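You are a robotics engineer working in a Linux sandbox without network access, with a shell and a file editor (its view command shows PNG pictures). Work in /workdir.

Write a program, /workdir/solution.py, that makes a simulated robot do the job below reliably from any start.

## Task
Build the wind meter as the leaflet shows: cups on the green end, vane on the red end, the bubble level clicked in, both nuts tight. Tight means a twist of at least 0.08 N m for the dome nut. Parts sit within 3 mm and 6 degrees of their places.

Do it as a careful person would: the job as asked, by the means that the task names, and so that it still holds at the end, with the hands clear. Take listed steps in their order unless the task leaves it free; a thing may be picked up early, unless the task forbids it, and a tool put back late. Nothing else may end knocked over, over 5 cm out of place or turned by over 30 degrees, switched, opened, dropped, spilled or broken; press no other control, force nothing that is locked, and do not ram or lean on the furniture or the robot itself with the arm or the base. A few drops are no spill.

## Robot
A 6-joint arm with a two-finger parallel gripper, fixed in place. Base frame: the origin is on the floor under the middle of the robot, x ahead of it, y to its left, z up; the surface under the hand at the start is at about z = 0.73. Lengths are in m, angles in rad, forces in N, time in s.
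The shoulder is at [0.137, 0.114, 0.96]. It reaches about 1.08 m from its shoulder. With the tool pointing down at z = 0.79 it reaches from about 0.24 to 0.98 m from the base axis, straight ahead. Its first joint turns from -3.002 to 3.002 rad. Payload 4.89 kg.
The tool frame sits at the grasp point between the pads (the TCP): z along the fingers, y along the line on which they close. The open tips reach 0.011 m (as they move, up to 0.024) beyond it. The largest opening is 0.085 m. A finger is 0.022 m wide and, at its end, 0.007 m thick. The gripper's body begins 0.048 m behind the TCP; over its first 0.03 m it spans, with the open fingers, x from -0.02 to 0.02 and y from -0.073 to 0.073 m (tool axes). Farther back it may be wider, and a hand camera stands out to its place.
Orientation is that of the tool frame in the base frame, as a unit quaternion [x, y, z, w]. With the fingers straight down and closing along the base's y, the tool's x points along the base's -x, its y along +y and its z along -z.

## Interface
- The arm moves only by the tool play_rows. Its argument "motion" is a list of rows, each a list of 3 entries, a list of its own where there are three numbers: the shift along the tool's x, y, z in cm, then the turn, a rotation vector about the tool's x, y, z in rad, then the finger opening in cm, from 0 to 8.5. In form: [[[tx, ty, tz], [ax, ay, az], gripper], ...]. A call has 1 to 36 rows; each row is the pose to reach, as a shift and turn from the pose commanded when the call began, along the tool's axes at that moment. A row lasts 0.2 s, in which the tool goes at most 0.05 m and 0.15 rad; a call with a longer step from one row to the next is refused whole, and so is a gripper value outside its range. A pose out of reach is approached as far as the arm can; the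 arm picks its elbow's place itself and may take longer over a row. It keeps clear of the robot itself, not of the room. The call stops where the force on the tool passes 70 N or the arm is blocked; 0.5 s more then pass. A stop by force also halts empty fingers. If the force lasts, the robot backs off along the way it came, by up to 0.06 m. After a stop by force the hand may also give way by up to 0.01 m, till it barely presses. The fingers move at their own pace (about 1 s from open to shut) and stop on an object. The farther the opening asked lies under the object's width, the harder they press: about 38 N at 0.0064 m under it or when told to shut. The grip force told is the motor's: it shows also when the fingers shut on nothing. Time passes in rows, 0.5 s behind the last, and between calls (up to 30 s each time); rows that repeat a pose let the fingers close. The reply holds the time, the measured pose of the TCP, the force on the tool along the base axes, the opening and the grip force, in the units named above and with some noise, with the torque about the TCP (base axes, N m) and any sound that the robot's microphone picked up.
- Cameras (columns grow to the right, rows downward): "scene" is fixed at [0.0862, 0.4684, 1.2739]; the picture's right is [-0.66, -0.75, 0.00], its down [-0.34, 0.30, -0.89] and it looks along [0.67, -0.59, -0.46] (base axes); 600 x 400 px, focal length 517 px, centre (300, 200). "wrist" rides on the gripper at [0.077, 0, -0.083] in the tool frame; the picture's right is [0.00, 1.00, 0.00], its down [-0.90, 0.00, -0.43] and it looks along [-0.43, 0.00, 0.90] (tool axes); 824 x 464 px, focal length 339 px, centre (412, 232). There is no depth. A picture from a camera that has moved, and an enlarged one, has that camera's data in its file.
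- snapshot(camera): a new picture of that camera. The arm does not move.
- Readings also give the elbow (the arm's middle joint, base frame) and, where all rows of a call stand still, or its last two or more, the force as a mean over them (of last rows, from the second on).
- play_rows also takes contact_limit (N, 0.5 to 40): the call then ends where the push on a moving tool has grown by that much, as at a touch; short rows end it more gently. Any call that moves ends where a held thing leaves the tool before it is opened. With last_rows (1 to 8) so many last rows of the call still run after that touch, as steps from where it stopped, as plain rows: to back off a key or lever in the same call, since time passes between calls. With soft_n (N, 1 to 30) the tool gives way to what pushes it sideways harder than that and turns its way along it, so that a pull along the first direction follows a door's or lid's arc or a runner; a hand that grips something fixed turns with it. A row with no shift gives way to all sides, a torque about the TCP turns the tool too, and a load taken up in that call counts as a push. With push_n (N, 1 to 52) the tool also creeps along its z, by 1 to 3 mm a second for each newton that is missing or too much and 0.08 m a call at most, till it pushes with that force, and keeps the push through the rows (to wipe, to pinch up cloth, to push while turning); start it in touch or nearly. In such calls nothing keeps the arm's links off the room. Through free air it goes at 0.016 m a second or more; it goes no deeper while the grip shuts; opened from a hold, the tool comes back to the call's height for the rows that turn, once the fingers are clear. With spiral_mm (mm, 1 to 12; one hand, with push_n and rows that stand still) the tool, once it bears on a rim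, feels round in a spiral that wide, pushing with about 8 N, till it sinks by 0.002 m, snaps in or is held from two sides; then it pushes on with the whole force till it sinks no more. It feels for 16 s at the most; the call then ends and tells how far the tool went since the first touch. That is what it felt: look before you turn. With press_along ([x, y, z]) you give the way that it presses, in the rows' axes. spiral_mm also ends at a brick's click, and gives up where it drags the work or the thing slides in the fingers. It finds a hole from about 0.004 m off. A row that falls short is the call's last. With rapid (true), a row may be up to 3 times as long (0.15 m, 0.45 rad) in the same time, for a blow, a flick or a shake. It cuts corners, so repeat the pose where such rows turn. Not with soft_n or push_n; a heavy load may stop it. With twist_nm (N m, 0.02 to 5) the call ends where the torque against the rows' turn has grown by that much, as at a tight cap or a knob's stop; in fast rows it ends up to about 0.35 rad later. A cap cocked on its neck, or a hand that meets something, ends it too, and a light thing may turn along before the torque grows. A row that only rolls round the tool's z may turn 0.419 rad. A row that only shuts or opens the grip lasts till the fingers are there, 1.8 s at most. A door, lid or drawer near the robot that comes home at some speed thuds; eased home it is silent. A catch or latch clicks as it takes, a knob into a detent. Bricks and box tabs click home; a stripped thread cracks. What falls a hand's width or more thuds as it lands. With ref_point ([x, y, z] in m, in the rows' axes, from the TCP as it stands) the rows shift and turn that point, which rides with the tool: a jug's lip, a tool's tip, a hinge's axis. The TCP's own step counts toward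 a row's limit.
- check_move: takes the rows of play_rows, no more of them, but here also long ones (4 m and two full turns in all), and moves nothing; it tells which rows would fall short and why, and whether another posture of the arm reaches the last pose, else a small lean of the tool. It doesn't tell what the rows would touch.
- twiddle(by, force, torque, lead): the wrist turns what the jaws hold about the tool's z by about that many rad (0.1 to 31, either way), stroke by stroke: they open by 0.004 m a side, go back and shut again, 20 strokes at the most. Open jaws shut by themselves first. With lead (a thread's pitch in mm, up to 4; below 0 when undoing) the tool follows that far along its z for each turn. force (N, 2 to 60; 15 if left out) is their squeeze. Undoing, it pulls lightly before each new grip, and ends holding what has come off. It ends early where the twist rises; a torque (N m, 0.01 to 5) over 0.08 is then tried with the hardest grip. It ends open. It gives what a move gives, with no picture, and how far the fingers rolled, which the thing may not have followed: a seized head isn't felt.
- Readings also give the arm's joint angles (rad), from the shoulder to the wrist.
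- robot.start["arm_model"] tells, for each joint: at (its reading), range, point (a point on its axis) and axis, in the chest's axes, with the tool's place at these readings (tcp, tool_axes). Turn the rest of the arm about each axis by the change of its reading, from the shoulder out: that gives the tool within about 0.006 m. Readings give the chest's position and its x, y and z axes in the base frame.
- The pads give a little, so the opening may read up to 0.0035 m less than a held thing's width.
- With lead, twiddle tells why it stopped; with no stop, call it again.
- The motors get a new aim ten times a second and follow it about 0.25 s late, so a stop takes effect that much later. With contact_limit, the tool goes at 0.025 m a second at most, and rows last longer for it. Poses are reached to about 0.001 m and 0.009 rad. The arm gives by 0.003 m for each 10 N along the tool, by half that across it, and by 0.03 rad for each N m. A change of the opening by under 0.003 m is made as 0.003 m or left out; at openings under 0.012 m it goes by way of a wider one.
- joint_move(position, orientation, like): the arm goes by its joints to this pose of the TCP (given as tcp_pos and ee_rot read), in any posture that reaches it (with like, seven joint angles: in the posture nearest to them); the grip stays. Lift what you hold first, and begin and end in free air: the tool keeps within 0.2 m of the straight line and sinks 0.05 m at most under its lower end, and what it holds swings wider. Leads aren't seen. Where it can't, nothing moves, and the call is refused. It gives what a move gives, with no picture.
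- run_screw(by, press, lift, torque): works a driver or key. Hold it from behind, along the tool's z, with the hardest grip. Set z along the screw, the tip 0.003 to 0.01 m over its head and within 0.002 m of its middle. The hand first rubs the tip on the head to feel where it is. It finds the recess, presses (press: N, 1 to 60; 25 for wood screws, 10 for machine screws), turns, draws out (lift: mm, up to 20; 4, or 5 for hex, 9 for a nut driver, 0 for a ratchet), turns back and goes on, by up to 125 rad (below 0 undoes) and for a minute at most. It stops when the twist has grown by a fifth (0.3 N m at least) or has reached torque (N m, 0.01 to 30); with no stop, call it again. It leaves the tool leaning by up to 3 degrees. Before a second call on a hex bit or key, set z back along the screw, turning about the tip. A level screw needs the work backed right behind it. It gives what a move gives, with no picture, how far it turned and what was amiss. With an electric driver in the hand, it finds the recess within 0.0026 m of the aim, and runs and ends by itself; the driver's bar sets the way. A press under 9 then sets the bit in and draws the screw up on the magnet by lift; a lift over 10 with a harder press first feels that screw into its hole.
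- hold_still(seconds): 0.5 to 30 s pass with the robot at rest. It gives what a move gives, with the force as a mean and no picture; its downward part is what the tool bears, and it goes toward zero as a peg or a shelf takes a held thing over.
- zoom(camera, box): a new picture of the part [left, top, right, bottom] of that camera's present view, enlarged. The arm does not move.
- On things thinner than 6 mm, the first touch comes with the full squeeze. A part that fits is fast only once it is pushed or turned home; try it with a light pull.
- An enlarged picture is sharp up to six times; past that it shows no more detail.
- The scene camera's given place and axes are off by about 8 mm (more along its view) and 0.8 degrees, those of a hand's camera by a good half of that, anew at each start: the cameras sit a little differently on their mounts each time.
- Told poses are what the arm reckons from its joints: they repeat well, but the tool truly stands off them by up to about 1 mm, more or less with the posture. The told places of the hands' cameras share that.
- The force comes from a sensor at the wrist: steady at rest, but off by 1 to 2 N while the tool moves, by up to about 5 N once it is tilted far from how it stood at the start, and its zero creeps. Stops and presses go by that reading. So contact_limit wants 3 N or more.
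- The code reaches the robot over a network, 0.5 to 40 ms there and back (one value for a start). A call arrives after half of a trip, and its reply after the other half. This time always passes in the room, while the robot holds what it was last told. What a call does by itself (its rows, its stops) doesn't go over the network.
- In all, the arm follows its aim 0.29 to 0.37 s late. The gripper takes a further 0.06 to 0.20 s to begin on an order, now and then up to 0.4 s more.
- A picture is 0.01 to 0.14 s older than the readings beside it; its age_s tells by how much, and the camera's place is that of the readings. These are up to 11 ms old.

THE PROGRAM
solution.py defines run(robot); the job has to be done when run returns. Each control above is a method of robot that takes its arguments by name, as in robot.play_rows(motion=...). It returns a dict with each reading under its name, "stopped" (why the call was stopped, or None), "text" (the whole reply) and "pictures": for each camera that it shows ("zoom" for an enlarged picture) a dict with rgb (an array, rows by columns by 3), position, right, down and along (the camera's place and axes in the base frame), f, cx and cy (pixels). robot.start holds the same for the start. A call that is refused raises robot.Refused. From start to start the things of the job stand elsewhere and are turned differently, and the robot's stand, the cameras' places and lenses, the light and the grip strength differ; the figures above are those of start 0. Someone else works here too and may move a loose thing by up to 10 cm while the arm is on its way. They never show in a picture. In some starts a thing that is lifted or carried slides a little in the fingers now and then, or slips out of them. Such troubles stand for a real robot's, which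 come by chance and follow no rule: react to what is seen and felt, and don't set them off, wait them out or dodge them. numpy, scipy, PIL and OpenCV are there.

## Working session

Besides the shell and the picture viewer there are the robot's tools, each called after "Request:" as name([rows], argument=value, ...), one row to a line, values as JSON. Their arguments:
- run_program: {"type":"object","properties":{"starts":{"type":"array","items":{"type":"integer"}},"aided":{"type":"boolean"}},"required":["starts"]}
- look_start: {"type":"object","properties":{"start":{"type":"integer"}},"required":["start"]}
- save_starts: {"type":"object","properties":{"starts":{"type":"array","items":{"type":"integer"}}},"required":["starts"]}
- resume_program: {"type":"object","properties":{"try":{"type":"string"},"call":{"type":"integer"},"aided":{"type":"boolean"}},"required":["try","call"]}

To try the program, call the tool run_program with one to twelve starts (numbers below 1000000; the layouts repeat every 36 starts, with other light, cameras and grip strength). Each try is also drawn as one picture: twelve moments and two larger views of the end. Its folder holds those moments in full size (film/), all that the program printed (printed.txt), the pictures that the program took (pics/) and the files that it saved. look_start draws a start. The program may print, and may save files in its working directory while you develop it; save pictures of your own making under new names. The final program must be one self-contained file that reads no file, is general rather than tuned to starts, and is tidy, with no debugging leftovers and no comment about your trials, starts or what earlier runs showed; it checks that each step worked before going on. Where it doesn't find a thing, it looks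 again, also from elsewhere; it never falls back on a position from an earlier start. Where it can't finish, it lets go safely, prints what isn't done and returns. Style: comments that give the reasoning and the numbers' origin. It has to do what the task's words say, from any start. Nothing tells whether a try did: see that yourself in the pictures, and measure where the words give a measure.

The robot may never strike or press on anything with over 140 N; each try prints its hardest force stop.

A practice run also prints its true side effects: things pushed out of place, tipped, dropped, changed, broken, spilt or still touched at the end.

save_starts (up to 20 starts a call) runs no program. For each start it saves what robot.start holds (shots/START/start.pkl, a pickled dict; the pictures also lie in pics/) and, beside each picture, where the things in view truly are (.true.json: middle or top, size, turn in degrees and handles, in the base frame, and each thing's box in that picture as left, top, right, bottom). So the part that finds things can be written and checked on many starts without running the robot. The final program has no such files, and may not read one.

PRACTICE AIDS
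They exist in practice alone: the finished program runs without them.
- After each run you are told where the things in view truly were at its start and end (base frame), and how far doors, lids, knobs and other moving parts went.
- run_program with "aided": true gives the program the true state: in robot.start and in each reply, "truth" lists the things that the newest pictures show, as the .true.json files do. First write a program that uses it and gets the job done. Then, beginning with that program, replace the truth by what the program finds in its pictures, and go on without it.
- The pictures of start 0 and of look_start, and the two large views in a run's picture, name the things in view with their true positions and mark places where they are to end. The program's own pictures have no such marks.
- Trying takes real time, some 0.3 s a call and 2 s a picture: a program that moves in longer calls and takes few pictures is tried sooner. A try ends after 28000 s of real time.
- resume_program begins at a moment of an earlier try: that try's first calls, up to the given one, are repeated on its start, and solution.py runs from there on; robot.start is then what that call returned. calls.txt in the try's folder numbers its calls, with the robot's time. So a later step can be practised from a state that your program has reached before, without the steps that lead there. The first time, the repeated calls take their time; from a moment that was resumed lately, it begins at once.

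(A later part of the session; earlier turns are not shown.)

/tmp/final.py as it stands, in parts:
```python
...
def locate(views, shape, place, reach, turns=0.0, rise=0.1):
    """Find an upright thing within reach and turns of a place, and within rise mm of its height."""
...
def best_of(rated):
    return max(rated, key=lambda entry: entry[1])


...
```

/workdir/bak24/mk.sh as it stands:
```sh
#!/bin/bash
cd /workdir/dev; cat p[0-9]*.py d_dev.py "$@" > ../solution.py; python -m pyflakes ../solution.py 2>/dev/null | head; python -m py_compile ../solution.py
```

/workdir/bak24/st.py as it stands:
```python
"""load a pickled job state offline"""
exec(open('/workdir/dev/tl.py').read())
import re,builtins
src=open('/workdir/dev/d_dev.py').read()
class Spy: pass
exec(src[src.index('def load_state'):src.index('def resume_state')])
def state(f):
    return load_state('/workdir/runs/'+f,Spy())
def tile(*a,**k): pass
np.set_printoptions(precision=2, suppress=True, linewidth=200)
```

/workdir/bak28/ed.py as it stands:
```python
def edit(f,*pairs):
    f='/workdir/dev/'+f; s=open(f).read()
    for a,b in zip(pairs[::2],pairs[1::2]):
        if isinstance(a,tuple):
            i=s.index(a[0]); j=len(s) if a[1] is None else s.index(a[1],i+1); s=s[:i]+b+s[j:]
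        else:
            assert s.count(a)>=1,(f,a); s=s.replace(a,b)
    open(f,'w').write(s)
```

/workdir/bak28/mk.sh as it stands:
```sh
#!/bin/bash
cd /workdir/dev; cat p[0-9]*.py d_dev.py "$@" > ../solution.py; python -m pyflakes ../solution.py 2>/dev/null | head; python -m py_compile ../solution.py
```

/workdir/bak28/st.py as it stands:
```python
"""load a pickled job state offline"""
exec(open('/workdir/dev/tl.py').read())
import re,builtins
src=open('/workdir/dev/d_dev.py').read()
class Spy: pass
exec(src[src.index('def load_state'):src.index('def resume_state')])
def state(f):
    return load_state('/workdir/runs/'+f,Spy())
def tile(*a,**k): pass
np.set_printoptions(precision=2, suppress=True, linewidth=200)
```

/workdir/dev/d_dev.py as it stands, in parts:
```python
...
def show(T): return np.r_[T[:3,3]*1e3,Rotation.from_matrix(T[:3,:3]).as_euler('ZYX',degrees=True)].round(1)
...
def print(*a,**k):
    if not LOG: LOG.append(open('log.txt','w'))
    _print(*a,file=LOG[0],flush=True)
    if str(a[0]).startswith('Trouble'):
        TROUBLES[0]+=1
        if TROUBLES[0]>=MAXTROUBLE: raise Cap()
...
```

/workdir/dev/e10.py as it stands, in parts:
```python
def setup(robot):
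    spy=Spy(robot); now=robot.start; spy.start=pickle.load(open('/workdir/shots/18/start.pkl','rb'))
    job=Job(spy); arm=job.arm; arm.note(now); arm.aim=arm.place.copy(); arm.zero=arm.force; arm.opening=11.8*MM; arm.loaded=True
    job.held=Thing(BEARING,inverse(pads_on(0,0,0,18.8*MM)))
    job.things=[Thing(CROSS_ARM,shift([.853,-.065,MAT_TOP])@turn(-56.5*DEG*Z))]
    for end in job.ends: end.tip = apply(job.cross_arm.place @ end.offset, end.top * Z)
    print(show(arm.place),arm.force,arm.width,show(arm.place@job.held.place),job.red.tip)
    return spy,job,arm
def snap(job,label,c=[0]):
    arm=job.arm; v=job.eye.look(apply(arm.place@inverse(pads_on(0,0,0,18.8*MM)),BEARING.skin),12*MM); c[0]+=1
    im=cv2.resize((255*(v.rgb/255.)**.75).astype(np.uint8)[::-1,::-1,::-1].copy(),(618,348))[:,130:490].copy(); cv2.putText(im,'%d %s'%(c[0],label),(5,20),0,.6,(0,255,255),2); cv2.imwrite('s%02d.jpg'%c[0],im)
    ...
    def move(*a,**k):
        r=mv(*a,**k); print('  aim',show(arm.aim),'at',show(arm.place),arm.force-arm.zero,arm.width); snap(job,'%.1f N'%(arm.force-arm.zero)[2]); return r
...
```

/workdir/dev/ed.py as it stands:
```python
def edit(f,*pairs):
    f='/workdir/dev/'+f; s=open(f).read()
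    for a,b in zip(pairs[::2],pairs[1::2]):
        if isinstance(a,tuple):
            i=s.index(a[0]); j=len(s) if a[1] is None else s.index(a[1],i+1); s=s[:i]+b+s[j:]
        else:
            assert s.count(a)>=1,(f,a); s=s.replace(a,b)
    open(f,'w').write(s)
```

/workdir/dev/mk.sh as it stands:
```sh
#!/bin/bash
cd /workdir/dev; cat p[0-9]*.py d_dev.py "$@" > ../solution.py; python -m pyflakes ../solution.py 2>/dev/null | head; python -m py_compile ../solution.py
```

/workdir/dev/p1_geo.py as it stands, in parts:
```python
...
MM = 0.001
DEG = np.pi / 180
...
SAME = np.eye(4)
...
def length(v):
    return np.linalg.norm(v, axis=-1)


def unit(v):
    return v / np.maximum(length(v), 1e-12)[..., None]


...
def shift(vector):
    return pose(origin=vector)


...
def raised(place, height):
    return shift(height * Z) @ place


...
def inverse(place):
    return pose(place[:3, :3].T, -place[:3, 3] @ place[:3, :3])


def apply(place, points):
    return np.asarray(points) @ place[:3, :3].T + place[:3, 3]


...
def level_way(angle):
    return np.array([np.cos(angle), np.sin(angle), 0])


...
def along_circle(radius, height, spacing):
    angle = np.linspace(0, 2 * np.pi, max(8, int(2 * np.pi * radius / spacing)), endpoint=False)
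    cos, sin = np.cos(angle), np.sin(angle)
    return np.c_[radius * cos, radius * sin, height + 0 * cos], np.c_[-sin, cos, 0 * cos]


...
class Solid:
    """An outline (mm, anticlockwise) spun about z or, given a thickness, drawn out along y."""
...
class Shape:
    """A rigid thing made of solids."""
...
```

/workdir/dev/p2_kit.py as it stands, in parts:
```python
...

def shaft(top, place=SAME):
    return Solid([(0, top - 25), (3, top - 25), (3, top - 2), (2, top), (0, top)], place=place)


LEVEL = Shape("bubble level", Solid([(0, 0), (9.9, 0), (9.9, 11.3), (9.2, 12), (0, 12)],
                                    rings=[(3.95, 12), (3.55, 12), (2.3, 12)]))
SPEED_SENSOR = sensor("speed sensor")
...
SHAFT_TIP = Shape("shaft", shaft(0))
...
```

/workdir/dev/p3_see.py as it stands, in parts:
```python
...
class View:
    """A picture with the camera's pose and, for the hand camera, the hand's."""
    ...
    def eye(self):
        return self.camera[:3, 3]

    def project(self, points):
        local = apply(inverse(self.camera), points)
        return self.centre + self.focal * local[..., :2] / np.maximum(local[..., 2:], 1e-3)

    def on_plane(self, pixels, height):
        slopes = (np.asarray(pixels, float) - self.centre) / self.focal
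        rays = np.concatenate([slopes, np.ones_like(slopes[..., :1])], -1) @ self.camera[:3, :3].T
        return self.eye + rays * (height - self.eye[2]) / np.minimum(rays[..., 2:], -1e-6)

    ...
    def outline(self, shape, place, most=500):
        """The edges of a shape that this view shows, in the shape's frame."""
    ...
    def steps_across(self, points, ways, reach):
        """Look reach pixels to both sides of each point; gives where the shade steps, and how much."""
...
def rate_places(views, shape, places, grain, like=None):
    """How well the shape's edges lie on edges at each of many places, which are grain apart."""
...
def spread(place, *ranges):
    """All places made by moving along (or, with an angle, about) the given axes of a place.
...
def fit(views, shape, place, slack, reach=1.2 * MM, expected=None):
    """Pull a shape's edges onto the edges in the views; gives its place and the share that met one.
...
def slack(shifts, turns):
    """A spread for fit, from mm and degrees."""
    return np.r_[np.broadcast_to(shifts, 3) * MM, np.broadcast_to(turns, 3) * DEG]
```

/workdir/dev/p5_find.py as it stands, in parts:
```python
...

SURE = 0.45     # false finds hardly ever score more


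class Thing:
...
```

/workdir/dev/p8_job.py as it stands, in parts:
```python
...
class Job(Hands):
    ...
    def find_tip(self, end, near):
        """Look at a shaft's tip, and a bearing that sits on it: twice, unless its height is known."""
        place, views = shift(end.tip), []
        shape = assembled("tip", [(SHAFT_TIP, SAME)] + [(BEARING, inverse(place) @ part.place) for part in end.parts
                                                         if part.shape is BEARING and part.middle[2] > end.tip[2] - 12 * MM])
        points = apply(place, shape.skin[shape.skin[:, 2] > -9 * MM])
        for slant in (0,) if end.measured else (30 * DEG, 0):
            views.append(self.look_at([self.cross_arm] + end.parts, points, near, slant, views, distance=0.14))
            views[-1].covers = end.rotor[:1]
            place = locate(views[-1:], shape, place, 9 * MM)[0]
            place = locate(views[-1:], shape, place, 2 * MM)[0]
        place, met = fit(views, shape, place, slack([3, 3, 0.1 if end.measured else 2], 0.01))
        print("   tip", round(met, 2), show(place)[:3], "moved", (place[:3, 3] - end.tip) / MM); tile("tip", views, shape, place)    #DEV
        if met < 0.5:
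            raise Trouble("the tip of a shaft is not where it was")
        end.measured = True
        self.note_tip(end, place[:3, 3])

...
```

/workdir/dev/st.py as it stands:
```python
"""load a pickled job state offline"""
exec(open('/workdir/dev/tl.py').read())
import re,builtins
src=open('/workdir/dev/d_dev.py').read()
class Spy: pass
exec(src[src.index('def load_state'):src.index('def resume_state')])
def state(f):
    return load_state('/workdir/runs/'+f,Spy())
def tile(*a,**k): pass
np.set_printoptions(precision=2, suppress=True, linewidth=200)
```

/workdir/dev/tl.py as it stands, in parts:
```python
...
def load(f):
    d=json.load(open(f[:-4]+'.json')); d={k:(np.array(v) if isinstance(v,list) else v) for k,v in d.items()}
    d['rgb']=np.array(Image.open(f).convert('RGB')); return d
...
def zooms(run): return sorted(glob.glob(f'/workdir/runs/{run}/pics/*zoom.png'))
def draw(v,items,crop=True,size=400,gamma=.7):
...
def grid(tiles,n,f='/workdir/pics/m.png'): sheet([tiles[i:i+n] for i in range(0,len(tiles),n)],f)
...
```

```bash
cd /workdir/runs/034_start18; cat log.txt | sed 's/  */ /g' | cut -c1-200; python - <<'EOF'
import cv2,numpy as np,glob
ims=[cv2.imread(f) for f in sorted(glob.glob('s*.jpg'))]
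while len(ims)%5: ims.append(0*ims[0])
cv2.imwrite('/tmp/a.png',np.vstack([np.hstack(ims[k:k+5]) for k in range(0,len(ims),5)]))
EOF
```

```text
[ 909.3 -159.9 878.2 164.9 -0.1 179.9] [0.17 0.36 0.32] 0.0186 [ 909.3 -159.8 854. -15.1 0.1 0.1] [ 0.92 -0.16 0.85]
 [2 play_rows] stopped in row 7: CONTACT
 aim [ 909.3 -159.4 875.3 164.9 -0.1 179.9] at [ 909.6 -159.5 875.3 164.9 -0.1 179.9] [ 0.03 -0.36 0.68] 0.0186
 aim [ 909. -159.1 875.4 164.9 -0.1 179.9] at [ 909.3 -159.2 875.4 164.9 -0.1 179.9] [-0.09 -0.28 0.35] 0.0186
 aim [ 909. -159.1 872.9 164.9 -0.1 179.9] at [ 909.2 -159.2 875.3 165.3 0.2 180. ] [-0.82 0. 5.24] 0.0186
 push 1.1 [-0.82 0. 5.24] -0.26122579709828025 0.0186 ['[-0.02, 0.0, 0.01]']
 aim [ 908.8 -158.9 870.4 164.9 -0.1 179.9] at [ 908.7 -159.4 874.8 165.3 0.5 179.9] [ 0.75 -0.03 7.41] 0.0186
 push 0.3 [ 0.75 -0.03 7.41] 0.016011564959325698 0.0186 ['[-0.07, -0.05, 0.02]']
 aim [ 908.5 -158.4 867.9 164.9 -0.1 179.9] at [ 908.7 -159. 872.6 165.3 0.5 179.9] [0.24 0.13 7.97] 0.0179
 push -1.7 [0.24 0.13 7.97] 0.984833762943279 0.0179 ['[-0.06, -0.05, 0.01]']
 aim [ 908.4 -158.3 865.4 164.9 -0.1 179.9] at [ 909.1 -159.2 871.3 165.2 0.5 -179.8] [-0.77 -0.66 10.18] 0.0179
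 push -2.6 [-0.77 -0.66 10.18] 0.17637821692682717 0.0179 ['[-0.1, -0.03, 0.02]']
 aim [ 908.1 -157.8 862.9 164.9 -0.1 179.9] at [ 907.7 -157.8 864.2 165.3 0.1 180. ] [-1.79 0.45 5.71] 0.0179
 push -10.0 [-1.79 0.45 5.71] 2.0097911941680637 0.0179 ['[-0.08, 0.09, 0.02]']
 aim [ 909. -159.1 864.7 164.9 -0.1 179.9] at [ 908.1 -158.5 864.9 165.3 -0. 179.9] [-2.21 1.41 1.41] 0.0179
 eased [-2.21 1.41 1.41] [ 908.09 -158.88 864.67] 0.0179
 aim [ 908.3 -158.7 864.7 164.9 -0.1 179.9] at [ 908.1 -158.9 864.7 165.3 0.1 180. ] [-0.15 0.07 0.33] 0.0179
 eased [-0.15 0.07 0.33] [ 908.06 -158.87 864.75] 0.0179
 aim [ 908.2 -158.7 864.7 164.9 -0.1 179.9] at [ 908.1 -158.9 864.7 165.3 0.1 180. ] [0.13 0.05 0.16] 0.0285
 aim [ 908.2 -158.7 882.7 164.9 -0.1 179.9] at [ 908.1 -158.9 882.8 165.3 0.1 180. ] [-0.17 0.14 -0.52] 0.0285
```

View /tmp/a.png

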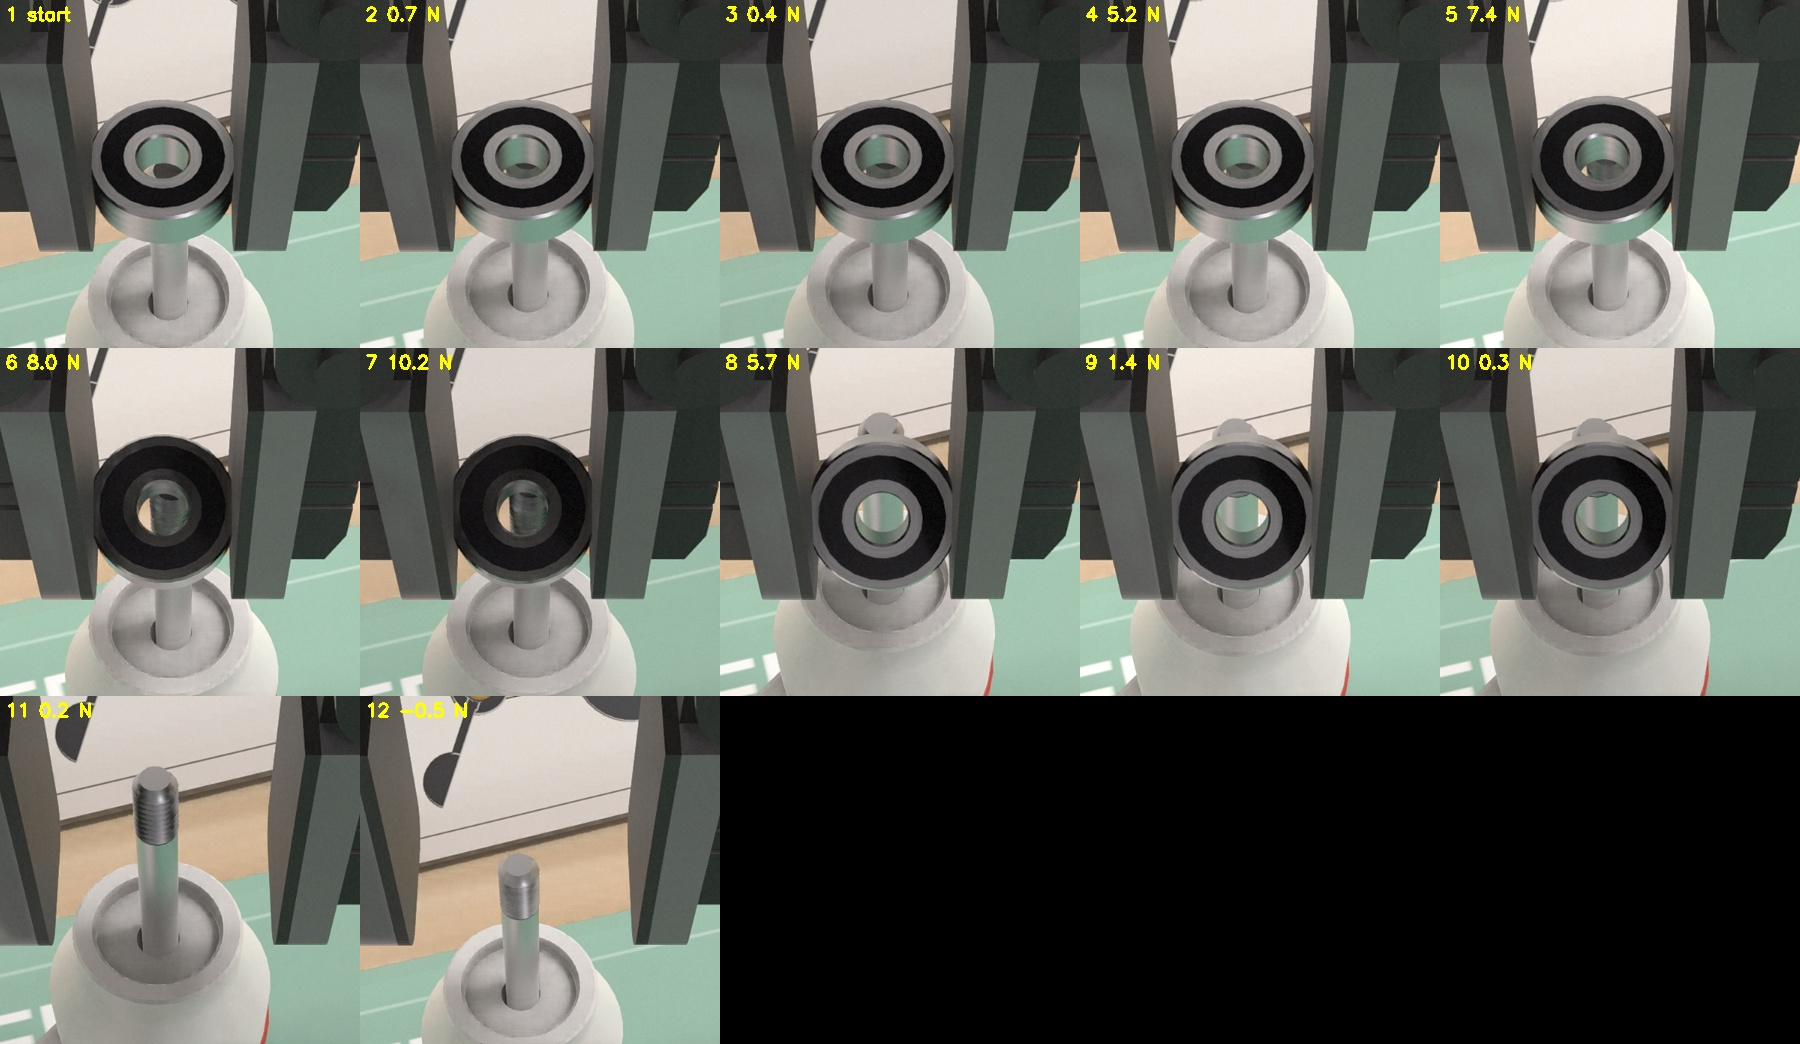

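```bash
cd /workdir/dev && python - <<'EOF'
s=open('e10.py').read(); open('e10lib.py','w').write(s[:s.index('def run')])
EOF
cat > e11.py <<'EOF'
def run(robot):
    spy,job,arm=setup(robot); top=arm.aim.copy(); snap(job,'start'); top=arm.aim.copy()
    for dx,dy in [(0,0),(-.9,0),(-1.8,0),(-2.7,0),(-3.6,0),(.9,0),(-1.4,.9),(-1.4,-.9),(-1.4,0)]:
        g=top@shift([dx*MM,dy*MM,0]); arm.move(raised(g,2*MM),rest=1); arm.move(g,rest=3); arm.zero=arm.force
        a=inverse(top)@arm.place; out=[]
        for d in (2.7,3.6,4.5,5.4,6.3):
            arm.move(raised(g,-d*MM),rest=3); f=(arm.force-arm.zero)@top[:3,:3]; out.append((show(inverse(top)@arm.place)[:3],f.round(1)))
            if -f[2]>4: break
        print((dx,dy),show(a)[:3],'|',*out); snap(job,'%.1f %.1f'%(dx,dy))
        arm.move(g)
EOF
./mk.sh e10lib.py e11.py; cat > sm.sh <<'EOF'
cd /workdir/runs; d=$(ls -td */ | head -1); cd $d; echo $d; cat log.txt | sed 's/  */ /g; s/array//g' | cut -c1-${1:-260}; python - <<'E'
import cv2,numpy as np,glob
ims=[cv2.imread(f) for f in sorted(glob.glob('s*.jpg'))]
while len(ims)%6: ims.append(0*ims[0])
im=np.vstack([np.hstack(ims[k:k+6]) for k in range(0,len(ims),6)]); cv2.imwrite('/tmp/a.png',cv2.resize(im,None,fx=.7,fy=.7,interpolation=cv2.INTER_AREA))
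E
EOF
chmod +x sm.sh
```

```text
(no output)
```

Request:
resume_program(try="032_start18", call=359)

```text
start 18: the program ran to its end; ended at 749 s after 69 calls; force stops 0; side effects: wd vane bearing is still touched; picture: runs/035_start18/film.png
truly, at the start (base frame, m): cross arm on its foot middle [0.852, -0.063, 0.806], turned -58.0 degrees; speed sensor middle [0.961, 0.149, 0.742], turned -137.0 degrees; tall housing middle [0.669, -0.071, 0.763], turned 169.0 degrees; ball bearing middle [0.703, 0.105, 0.752], turned -90.0 degrees; cup hub middle [0.659, 0.306, 0.749], turned 175.0 degrees; wind cup middle [0.977, 0.192, 0.739], turned 10.0 degrees; wind cup middle [0.855, 0.225, 0.747], turned -161.0 degrees; wind cup middle [0.734, 0.153, 0.744], turned -99.0 degrees; direction sensor middle [0.635, 0.103, 0.742], turned 42.0 degrees; short housing middle [0.678, -0.436, 0.752], turned -107.0 degrees; ball bearing middle [0.703, -0.255, 0.752], turned -90.0 degrees; vane hub middle [0.75, -0.425, 0.749], turned 35.0 degrees; vane tail middle [0.805, -0.34, 0.783], turned -90.0 degrees; vane pointer middle [0.881, -0.317, 0.761], turned -90.0 degrees; dome nut middle [0.65, 0.189, 0.747], turned 19.0 degrees; dome nut middle [0.665, -0.18, 0.747], turned 145.0 degrees
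truly, at the end (base frame, m): cross arm on its foot middle [0.854, -0.064, 0.806], turned -58.0 degrees; tall housing middle [0.793, 0.033, 0.815], turned -29.0 degrees; cup hub middle [0.659, 0.306, 0.749], turned 175.0 degrees; wind cup middle [0.976, 0.192, 0.739], turned 10.0 degrees; wind cup middle [0.856, 0.224, 0.747], turned -161.0 degrees; wind cup middle [0.734, 0.153, 0.744], turned -99.0 degrees; short housing middle [0.914, -0.161, 0.804], turned -77.0 degrees; ball bearing middle [0.912, -0.16, 0.858], turned -75.0 degrees; vane hub middle [0.673, 0.002, 0.749], turned 39.0 degrees; vane tail middle [0.806, -0.34, 0.783], turned -90.0 degrees; vane pointer middle [0.881, -0.317, 0.761], turned -90.0 degrees; dome nut middle [0.65, 0.189, 0.747], turned 19.0 degrees; dome nut middle [0.665, -0.18, 0.747], turned 145.0 degrees; bubble level middle [0.854, -0.064, 0.796], turned -43.0 degrees; green kit board middle [0.799, -0.075, 0.734], turned -90.0 degrees; leaflet middle [1.104, -0.098, 0.863], turned -88.0 degrees
```

```bash
/workdir/dev/sm.sh
```

```text
035_start18/
[ 909.3 -159.9 878.2 164.9 -0.1 179.9] [0.17 0.36 0.32] 0.0186 [ 909.3 -159.8 854. -15.1 0.1 0.1] [ 0.92 -0.16 0.85]
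(0, 0) [-0.3 -0. -0.1] | (([-0.1, -0.1, 2.9]), ([-0.1, 0.1, -0.5])) (([-0.3, -0.1, 2.9]), ([-0.1, 0.2, -2.4])) (([ 0.4, -0.2, 3. ]), ([-0.5, 0. , -4.6]))
(-0.9, 0) [-0.1 0.6 0.2] | (([-0.3, 0.5, 3. ]), ([-0.1, -0.1, 0.1])) (([-0.3, 0.5, 3. ]), ([-0.1, -0.2, -2. ])) (([-0.3, 0.5, 3. ]), ([-0.2, -0.2, -2.5])) (([-0.3, 0.5, 3.1]), ([ 0.1, -0.2, -4.4]))
(-1.8, 0) [-1.2 -0.3 0.2] | (([-1.2, -0.1, 2.8]), ([-0.3, 0. , -0.4])) (([-1.2, -0.1, 3.1]), ([-0.3, 0. , -2.2])) (([-1.2, -0.1, 3.1]), ([-0.4, -0.1, -3. ])) (([-1.2, -0.2, 3.1]), ([-0.1, 0. , -4.8]))
(-2.7, 0) [-2.5 0.3 0.2] | (([-2.8, 0.1, 2.9]), ([ 0. , 0.1, -0.5])) (([-2.8, 0.1, 3. ]), ([ 0.2, 0.1, -2.2])) (([-2.8, 0.1, 3. ]), ([ 0.5, 0.1, -4.4]))
(-3.6, 0) [-3.2 0.5 0.3] | (([-3.3, -0.3, 2.6]), ([-0.1, 0.1, -0.2])) (([-3.2, 0. , 3.7]), ([-0.3, -0. , -0.4])) (([-3.4, -0. , 3.9]), ([-0.7, -0.3, -2. ])) (([-3.4, -0. , 3.9]), ([-0.1, -0.2, -4.5]))
(0.9, 0) [1.3 0. 0.1] | (([1.1, 0.1, 3. ]), ([ 0.3, 0. , -0.6])) (([1.2, 0.1, 3. ]), ([ 0.3, 0. , -2.7])) (([1.2, 0. , 3. ]), ([ 0.6, -0. , -4.6]))
(-1.4, 0.9) [-1.1 0.7 0.2] | (([-0.9, 0.7, 3.2]), ([-0.1, -0.1, -0.4])) (([-1. , 0.7, 3.3]), ([-0.1, -0. , -2.3])) (([-0.9, 0.7, 3.3]), ([-0.3, -0. , -2.9])) (([-0.9, 0.7, 3.3]), ([-0. , -0. , -4.8]))
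(-1.4, -0.9) [-1.1 -0.5 0.1] | (([-1.4, -1.1, 2.6]), ([-0.2, -0.1, -0.3])) (([-1.4, -1.1, 3.1]), ([-0.2, -0.1, -1.5])) (([-1.2, -1.2, 3.1]), ([ 0. , -0.1, -4.1]))
(-1.4, 0) [-1.2 0.1 0.2] | (([-1.3, 0.2, 2.5]), ([-0.2, 0.2, -0.2])) (([-1.2, 0.3, 3. ]), ([-0.2, 0.4, -1.5])) (([-1.2, 0.3, 3. ]), ([-0.3, 0.3, -2.9])) (([-1.4, 0.4, 3.2]), ([-0. , 0.4, -4.7]))
```

```bash
cd /workdir/dev && cat tl.py | head -30; cat > t28.py <<'EOF'
exec(open('/workdir/dev/tl.py').read())
import json
def view_of(run,n):
    p=json.load(open(f'/workdir/runs/{run}/pics/{n}_zoom.json')); p['rgb']=cv2.imread(f'/workdir/runs/{run}/pics/{n}_zoom.png')[...,::-1].copy(); return View(p)
v=view_of('032_start18',393)
ims=[]
c=v.on_plane([824-407,464-186],.8516); print(c)
for dx in (-3,-1.5,0,1.5):
    place=shift(c+dx*MM*level_way(-15*DEG)); 
    p1,m1=locate([v],SHAFT_TIP,place,9*MM); p2,m2=locate([v],SHAFT_TIP,p1,2*MM); p3,m3=fit([v],SHAFT_TIP,p2,slack([3,3,.1],.01))
    print(dx,[( ((p[:3,3]-c)/MM).round(1),round(m,2)) for p,m in ((p1,m1),(p2,m2),(p3,m3))])
    im=v.rgb[...,::-1].copy()
    for x,y in np.round(v.project(apply(p3,v.outline(SHAFT_TIP,p3)[0]))).astype(int): cv2.circle(im,(x,y),1,(255,0,255),-1)
    ims.append(im[::-1,::-1][60:464,270:560])
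cv2.imwrite('/tmp/a.png',np.hstack(ims))
ps=[shift(c+dx*MM*level_way(-15*DEG)) for dx in np.arange(-9,9.1,.5)]
print(rate_places([v],SHAFT_TIP,ps,.5*MM).round(2))
EOF
python t28.py
```

```text
import glob,json,pickle,time,sys,os
from PIL import Image
for f in sorted(glob.glob("/workdir/dev/p[1-8]*.py")): exec(compile(open(f).read(),f,'exec'))
np.set_printoptions(precision=4, suppress=True, linewidth=200)
def load(f):
    d=json.load(open(f[:-4]+'.json')); d={k:(np.array(v) if isinstance(v,list) else v) for k,v in d.items()}
    d['rgb']=np.array(Image.open(f).convert('RGB')); return d
COR0=shift(np.array([-2.9213,-0.7908,-0.7435])*MM)@turn(np.array([-13.6588,3.9999,10.2507])*MM)
def zooms(run): return sorted(glob.glob(f'/workdir/runs/{run}/pics/*zoom.png'))
def draw(v,items,crop=True,size=400,gamma=.7):
    im=(255*(v.rgb/255.)**gamma).astype(np.uint8).copy(); allp=[]
    for sh,T in items:
        uv=v.project(apply(T,v.outline(sh,T,900)[0])); allp.append(uv)
    uv=np.concatenate(allp)
    if len(uv)==0: return np.zeros((size,size,3),np.uint8)
    lo,hi=uv.min(0),uv.max(0); c=(lo+hi)/2; h=(hi-lo).max()/2*1.12+5; k=size/2/h
    M=np.array([[-k,0,size/2+k*c[0]],[0,-k,size/2+k*c[1]]]); im=cv2.warpAffine(im,M,(size,size),flags=cv2.INTER_CUBIC)
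    for p in uv@M[:,:2].T+M[:,2]:
        x,y=np.round(p).astype(int)
        if 0<=x<size-1 and 0<=y<size-1: im[y:y+1+(size>380),x:x+1+(size>380)]=(255,0,255)
    return im
def sheet(rows,f='/workdir/pics/m.png'):
    R=[np.hstack([np.pad(i,((0,max(j.shape[0] for j in r)-i.shape[0]),(0,4),(0,0))) for i in r]) for r in rows]
    Image.fromarray(np.vstack([np.pad(r,((0,4),(0,max(j.shape[1] for j in R)-r.shape[1]),(0,0))) for r in R])).save(f)
def grid(tiles,n,f='/workdir/pics/m.png'): sheet([tiles[i:i+n] for i in range(0,len(tiles),n)],f)
def show(T): return np.r_[T[:3,3]*1e3,Rotation.from_matrix(T[:3,:3]).as_euler('ZYX',degrees=True)].round(2)
def sharp(vs,sh,T,sig=.2*MM):
    s=[]
    for v in vs:
        P,W=v.outline(sh,T,700)
[ 0.9147 -0.1597  0.8516]
-3 [(array([ 0.1, -0.1, -0. ]), np.float64(0.7)), (array([ 0.1, -0.1, -0. ]), np.float64(0.7)), (array([ 0.1, -0.1, -0. ]), np.float64(0.7))]
-1.5 [(array([-3.7,  1.1, -0. ]), np.float64(0.57)), (array([-3.7,  1.1, -0. ]), np.float64(0.57)), (array([-3.7,  1.1, -0. ]), np.float64(0.57))]
0 [(array([-3.7,  1.1, -0. ]), np.float64(0.57)), (array([-3.7,  1.1, -0. ]), np.float64(0.57)), (array([-3.7,  1.1, -0. ]), np.float64(0.57))]
1.5 [(array([-3.7,  1.1, -0. ]), np.float64(0.57)), (array([-3.7,  1.1, -0. ]), np.float64(0.57)), (array([-3.7,  1.1, -0. ]), np.float64(0.57))]
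[0.18 0.2  0.2  0.18 0.17 0.17 0.17 0.19 0.25 0.32 0.35 0.28 0.19 0.19 0.2  0.23 0.26 0.32 0.38 0.38 0.31 0.28 0.26 0.22 0.21 0.2  0.19 0.19 0.21 0.21 0.21 0.16 0.15 0.16 0.16 0.16 0.13]
```

View /tmp/a.png

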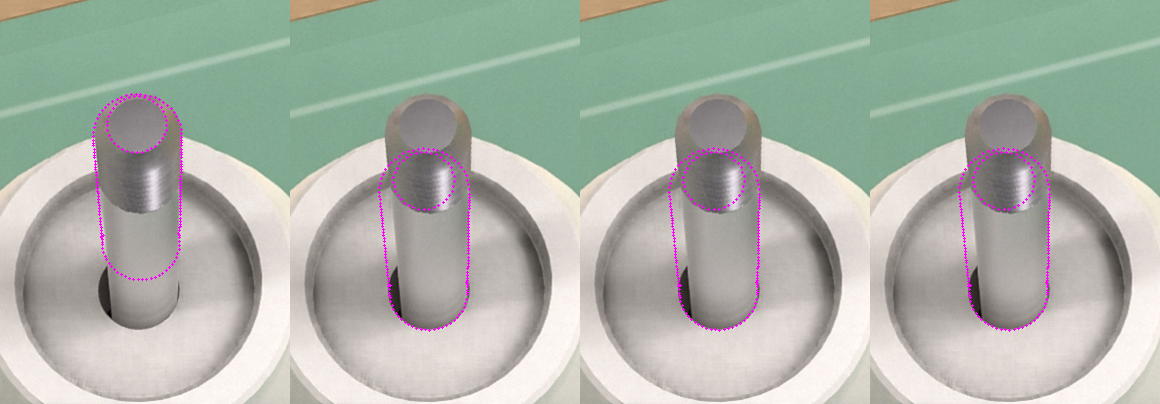

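```bash
cd /workdir/dev && cat > t29.py <<'EOF'
"""collect tip pictures of all dev runs"""
exec(open('/workdir/dev/st.py').read()); Dropper=Job
out=[]
for run in ['028_start8','029_start1','029_start16','030_start4','030_start10','030_start7','030_start9','031_start7','031_start9','031_start2','031_start14']:
    sts=sorted(glob.glob(f'/workdir/runs/{run}/state_*.pkl'),key=lambda f:int(re.findall(r'_(\d+)\.',f)[0]))
    job=state(sts[min(6,len(sts)-1)][len('/workdir/runs/'):])
    for f in zooms(run):
        d=json.load(open(f[:-4]+'.json'))
        if d['f']<1900: continue
        v=View(load(f),job.eye.correction)
        for end in job.ends:
            c=v.on_plane(v.size/2,end.tip[2]-4.5*MM)
            if length((c-end.tip)[:2])<11*MM and length(v.eye-end.tip)<.2: out.append((f,job.eye.correction,np.r_[c[:2],end.tip[2]]))
for run in ['032_start18','032_start19','032_start20','032_start21']:
    tips={'18':[(.791,.034),(.914,-.16)],'19':[(.73,-.131),(.713,.098)],'20':[(.812,.03),(.812,-.2)],'21':[(.666,-.44),(.463,-.546)]}[run[-2:]]
    for f in zooms(run):
        d=json.load(open(f[:-4]+'.json'))
        if d['f']<1900: continue
        v=View(load(f))
        for t,z in zip(tips,(.8736,.8516)):
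            c=v.on_plane(v.size/2,z-4.5*MM)
            if length(c[:2]-t)<13*MM and length(v.eye-c)<.2: out.append((f,SAME,np.r_[c[:2],z]))
pickle.dump(out,open('/tmp/tips.pkl','wb')); builtins.print(len(out))
EOF
python t29.py; cat > t30.py <<'EOF'
exec(open('/workdir/dev/tl.py').read())
data=pickle.load(open('/tmp/tips.pkl','rb'))
NEW=Shape('s',shaft(0)); NEW.solids[0].rings=[np.array([2,0])*MM]
res=[]
for f,cor,c in data:
    v=View(load(f),cor); sl=np.degrees(np.arccos(unit(v.eye-c)[2]))
    if sl<18: continue
    p,m=best_of(locate([v],NEW,shift(c+d*MM*unit((v.eye-c)*(1,1,0))),2*MM) for d in (-4,0,4))
    if m<.6: continue
    sc=[]
    for h in np.arange(6,13,.25):
        P,W=along_circle(3*MM,-h*MM,.3*MM); k=P@unit((v.eye-c)*(1,1,0))>1.5*MM
        _,_,off,st=v.steps_across(apply(p,P[k]),W[k],3); sc.append((st*np.exp(-off**2/2)).max(1).mean())
    res.append((round(sl),6+.25*np.argmax(sc),round(max(sc),1)))
print([(a,float(b),float(c)) for a,b,c in res])
EOF
python t30.py
```

```text
229
[(31, 9.5, 21.1), (36, 9.5, 32.5), (32, 9.75, 18.1), (35, 9.75, 19.8), (27, 9.75, 9.1), (37, 9.5, 13.6), (31, 9.75, 10.0), (36, 9.5, 16.8), (31, 9.75, 13.9), (36, 9.5, 29.0), (31, 9.75, 16.4), (36, 9.5, 28.2), (32, 9.5, 17.8), (35, 9.75, 21.1), (31, 9.5, 16.7), (36, 9.5, 23.2), (32, 10.0, 15.3), (35, 9.5, 25.3), (32, 10.25, 11.4), (35, 9.75, 14.7), (28, 9.75, 17.6), (39, 9.5, 25.1), (30, 9.5, 11.1), (36, 9.25, 21.6), (21, 9.25, 14.9), (21, 9.25, 14.3), (21, 9.25, 13.7), (37, 9.25, 27.1), (35, 9.5, 17.3), (32, 9.75, 14.9)]
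```

```bash
cd /workdir/dev && cat > t30.py <<'EOF'
exec(open('/workdir/dev/tl.py').read())
data=pickle.load(open('/tmp/tips.pkl','rb'))
NEW=Shape('s',shaft(0)); NEW.solids[0].rings=np.array([(2,0),(3,-9.5)])*MM
rng=np.random.default_rng(0); out=[]
part=int(sys.argv[1])
for f,cor,c in data[part::2]:
    v=View(load(f),cor); sl=np.degrees(np.arccos(unit(v.eye-c)[2])); r=[]
    ds=rng.uniform(-4,4,(3,2))*MM
    for sh in (SHAFT_TIP,NEW):
        rr=[]
        for d in ds:
            p=locate([v],sh,shift(c+np.r_[d,0]),9*MM)[0]; p=locate([v],sh,p,2*MM)[0]; rr.append(fit([v],sh,p,slack([3,3,.1],.01)))
        r.append(rr)
    out.append((f,cor,c,sl,r))
pickle.dump(out,open(f'/tmp/tipres{part}.pkl','wb'))
EOF
time (python t30.py 0 & python t30.py 1; wait); cat > t31.py <<'EOF'
exec(open('/workdir/dev/tl.py').read())
R=sum((pickle.load(open(f'/tmp/tipres{k}.pkl','rb')) for k in (0,1)),[]); tiles=[]
M=[];D=[]
NEW=Shape('s',shaft(0)); NEW.solids[0].rings=np.array([(2,0),(3,-9.5)])*MM
for f,cor,c,sl,(o,n) in R:
    po,pn=[np.array([p[:3,3] for p,_ in x]) for x in (o,n)]; mo,mn=[np.array([m for _,m in x]) for x in (o,n)]
    best=pn[mn.argmax()]; eo,en=length(po-best).max()/MM,length(pn-best).max()/MM; M.append((mo.min(),mn.min(),sl)); D.append(np.median(length(po-best))/MM)
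    if eo>.3 or en>.3 or mn.min()<.6:
        print(len(tiles),f[14:],round(sl),round(eo,1),round(en,1),mo.round(2),mn.round(2)); v=View(load(f),cor); tiles.append(draw(v,[(NEW,n[mn.argmin()][0])],size=200))
M=np.array(M); print(np.percentile(M[:,:2],[1,5,25,50],axis=0)); print(np.percentile(D,[50,90,97])); grid(tiles,8,'/tmp/a.png')
EOF
python t31.py
```

```text
0 028_start8/pics/444_zoom.png 2 7.7 7.3 [0.57 0.39 0.57] [0.96 0.42 0.63]
1 030_start4/pics/438_zoom.png 1 1.1 0.0 [0.91 0.91 0.91] [0.66 0.66 0.66]
2 030_start9/pics/400_zoom.png 2 0.0 1.3 [0.89 0.89 0.89] [0.96 0.96 0.63]
3 032_start18/pics/393_zoom.png 21 4.0 0.0 [0.57 0.57 0.57] [0.79 0.79 0.79]
4 029_start16/pics/465_zoom.png 4 0.0 1.4 [0.9 0.9 0.9] [0.62 0.89 0.62]
5 031_start9/pics/410_zoom.png 1 1.1 0.0 [0.59 0.59 0.59] [0.94 0.94 0.94]
6 031_start2/pics/462_zoom.png 2 0.5 0.0 [0.56 0.56 0.56] [0.62 0.62 0.62]
7 031_start14/pics/458_zoom.png 3 6.6 6.7 [0.95 0.95 0.42] [0.95 0.95 0.42]
8 032_start19/pics/063_zoom.png 36 0.2 0.0 [0.54 0.54 0.54] [0.58 0.58 0.58]
9 032_start19/pics/068_zoom.png 29 0.1 0.0 [0.46 0.46 0.46] [0.45 0.45 0.43]
10 032_start20/pics/052_zoom.png 29 0.2 0.0 [0.46 0.47 0.47] [0.54 0.54 0.54]
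11 032_start21/pics/383_zoom.png 2 0.3 0.0 [0.62 0.62 0.62] [0.63 0.63 0.63]
[[0.461  0.4595]
 [0.6109 0.6767]
 [0.8576 0.8919]
 [0.9221 0.9254]]
[0.0151 0.043  0.2346]
real	0m47.365s
user	1m28.507s
sys	0m4.545s
```

View /tmp/a.png

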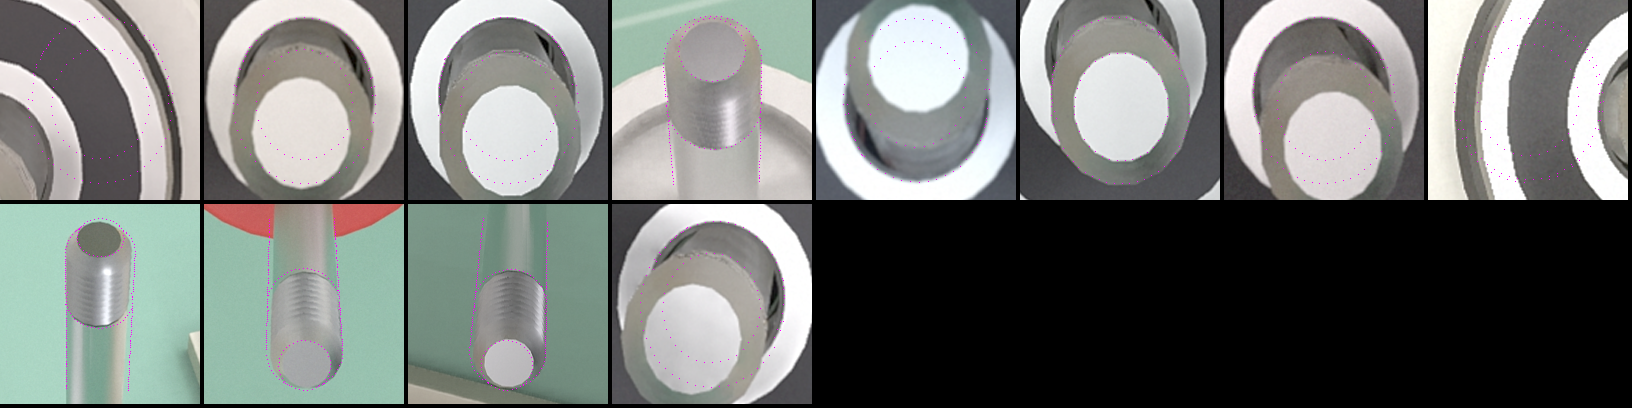

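```bash
cd /workdir/dev && python - <<'EOF'
exec(open('ed.py').read())
edit('p2_kit.py',
('def shaft(top, place=SAME):','\n\nLEVEL = '),
'''def shaft(top, place=SAME):
    """Its top 25 mm, on which only the tip's flat and the end of the thread show as rings."""
    solid = Solid([(0, top - 25), (3, top - 25), (3, top - 2), (2, top), (0, top)], place=place)
    solid.rings = np.array([(2, top), (3, top - 9.5)]) * MM
    return solid
''')
edit('p5_find.py','''

SURE = 0.45''','''

def locate_tip(view, shape, place):
    """Find a shaft's tip within 9 mm. The bores and rings round it look much alike, so the likeliest places all get a try."""
    places = spread(place, (shift, X, 9 * MM, 0.4 * MM), (shift, Y, 9 * MM, 0.4 * MM))
    rates, fits = rate_places([view], shape, places, 0.4 * MM), []
    for _ in range(6):
        likeliest = places[rates.argmax()]
        fits.append(fit([view], shape, likeliest, slack([1, 1, 0.1], 0.01), 0.6 * MM))
        rates[length((places - likeliest)[:, :3, 3]) < 0.7 * MM] = -1
    return best_of(fits)[0]


SURE = 0.45''')
edit('p8_job.py','''            place = locate(views[-1:], shape, place, 9 * MM)[0]
            place = locate(views[-1:], shape, place, 2 * MM)[0]
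        place, met = fit(views, shape, place, slack([3, 3, 0.1 if end.measured else 2], 0.01))
''','''            place = locate_tip(views[-1], shape, place)
        place, met = fit(views, shape, place, slack([3, 3, 0.1 if end.measured else 2], 0.01), 0.6 * MM * len(views))
''')
s=open('t30.py').read()
s=s.replace("    for sh in (SHAFT_TIP,NEW):","    for sh in (NEW,):").replace("p=locate([v],sh,shift(c+np.r_[d,0]),9*MM)[0]; p=locate([v],sh,p,2*MM)[0]; rr.append(fit([v],sh,p,slack([3,3,.1],.01)))","p=locate_tip(v,sh,shift(c+np.r_[d,0])); rr.append(fit([v],sh,p,slack([3,3,.1],.01),.6*MM))")
s=s.replace("out.append((f,cor,c,sl,r))","out.append((f,cor,c,sl,[OLD[len(out)][4][0],r[0]]))").replace("for f,cor,c in","OLD=pickle.load(open(f'/tmp/tipres{part}.pkl','rb'))\nfor f,cor,c in")
open('t30b.py','w').write(s)
EOF
time (python t30b.py 0 & python t30b.py 1; wait); python t31.py
```

```text
0 028_start8/pics/444_zoom.png 2 6.0 6.1 [0.57 0.39 0.57] [0.63 0.44 0.63]
1 029_start1/pics/315_zoom.png 2 0.0 1.9 [0.88 0.88 0.88] [0.55 0.97 0.97]
2 030_start4/pics/438_zoom.png 1 0.0 1.1 [0.91 0.91 0.91] [0.65 0.94 0.94]
3 030_start10/pics/329_zoom.png 0 0.0 1.2 [0.89 0.89 0.89] [0.93 0.57 0.93]
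4 030_start7/pics/348_zoom.png 0 0.0 1.1 [0.94 0.94 0.94] [0.96 0.96 0.56]
5 032_start18/pics/393_zoom.png 21 4.0 0.0 [0.57 0.57 0.57] [0.79 0.79 0.79]
6 031_start9/pics/410_zoom.png 1 1.1 0.0 [0.59 0.59 0.59] [0.94 0.94 0.94]
7 031_start2/pics/462_zoom.png 2 1.1 0.0 [0.56 0.56 0.56] [0.93 0.93 0.93]
8 031_start14/pics/458_zoom.png 3 6.6 6.8 [0.95 0.95 0.42] [0.95 0.95 0.46]
9 032_start19/pics/063_zoom.png 36 0.2 0.0 [0.54 0.54 0.54] [0.57 0.57 0.57]
10 032_start19/pics/068_zoom.png 29 0.1 0.0 [0.46 0.46 0.46] [0.49 0.49 0.5 ]
11 032_start20/pics/052_zoom.png 29 0.2 0.0 [0.46 0.47 0.47] [0.52 0.53 0.52]
12 032_start21/pics/383_zoom.png 2 1.0 1.4 [0.62 0.62 0.62] [0.63 0.63 0.95]
[[0.461  0.4983]
 [0.6109 0.6706]
 [0.8576 0.8852]
 [0.9221 0.9251]]
[0.0176 0.0548 0.2584]
real	0m42.372s
user	1m18.060s
sys	0m4.681s
```

View /tmp/a.png

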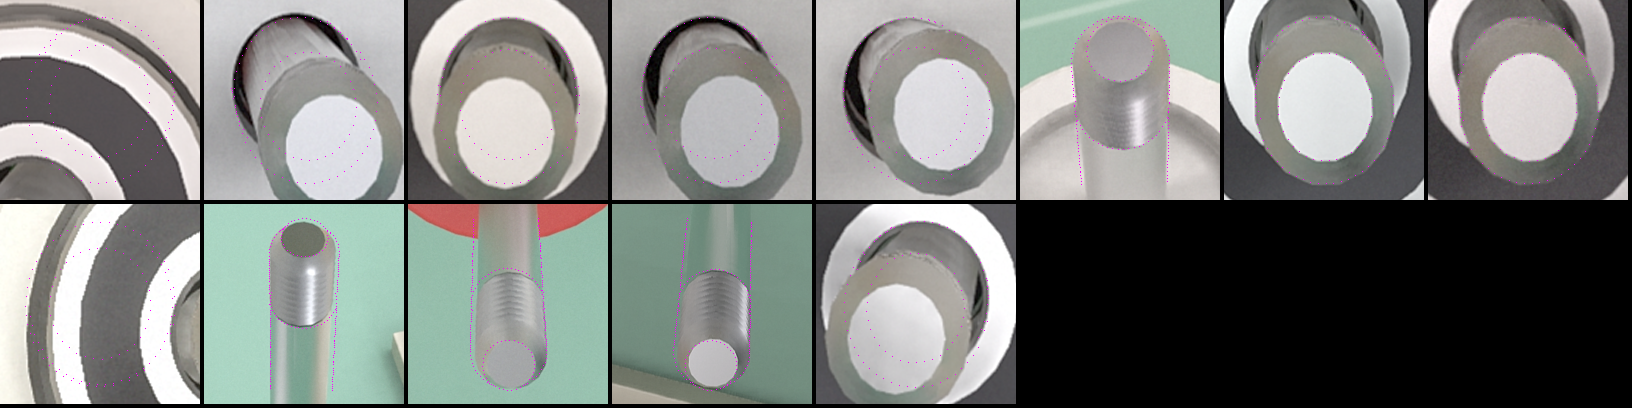

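```bash
cd /workdir/dev && python - <<'EOF'
exec(open('ed.py').read())
edit('p5_find.py',('def locate_tip','\n\nSURE = 0.45'),
'''def locate_tip(view, shape, place):
    """Find a shaft's tip within 9 mm. The bores and rings round it look much alike, so several places get a try."""
    fits = []
    for reach, grain in np.array([(9, 0.5), (5, 0.25)]) * MM:
        places = spread(place, (shift, X, reach, grain), (shift, Y, reach, grain))
        rates = rate_places([view], shape, places, grain)
        for _ in range(5):
            likeliest = places[rates.argmax()]
            fits.append(fit([view], shape, likeliest, slack([1, 1, 0.1], 0.01), 1.5 * grain))
            rates[length((places - likeliest)[:, :3, 3]) < 2.5 * grain] = -1
        place = best_of(fits)[0]
    return place
''')
EOF
time (python t30b.py 0 & python t30b.py 1; wait); python t31.py
```

```text
0 028_start8/pics/444_zoom.png 2 7.7 7.1 [0.57 0.39 0.57] [0.96 0.49 0.96]
1 032_start18/pics/393_zoom.png 21 4.0 0.0 [0.57 0.57 0.57] [0.79 0.79 0.79]
2 031_start9/pics/410_zoom.png 1 1.1 0.0 [0.59 0.59 0.59] [0.94 0.94 0.94]
3 031_start2/pics/462_zoom.png 2 1.1 0.0 [0.56 0.56 0.56] [0.93 0.93 0.93]
4 031_start14/pics/458_zoom.png 3 6.6 1.0 [0.95 0.95 0.42] [0.95 0.95 0.47]
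5 032_start19/pics/063_zoom.png 36 0.2 0.0 [0.54 0.54 0.54] [0.58 0.57 0.58]
6 032_start19/pics/068_zoom.png 29 0.1 0.0 [0.46 0.46 0.46] [0.5 0.5 0.5]
7 032_start20/pics/052_zoom.png 29 0.2 0.0 [0.46 0.47 0.47] [0.52 0.52 0.52]
8 032_start21/pics/383_zoom.png 2 1.0 0.0 [0.62 0.62 0.62] [0.95 0.95 0.95]
[[0.461  0.502 ]
 [0.6109 0.7409]
 [0.8576 0.892 ]
 [0.9221 0.9269]]
[0.0156 0.0454 0.2581]
real	1m3.576s
user	1m59.228s
sys	0m6.348s
```

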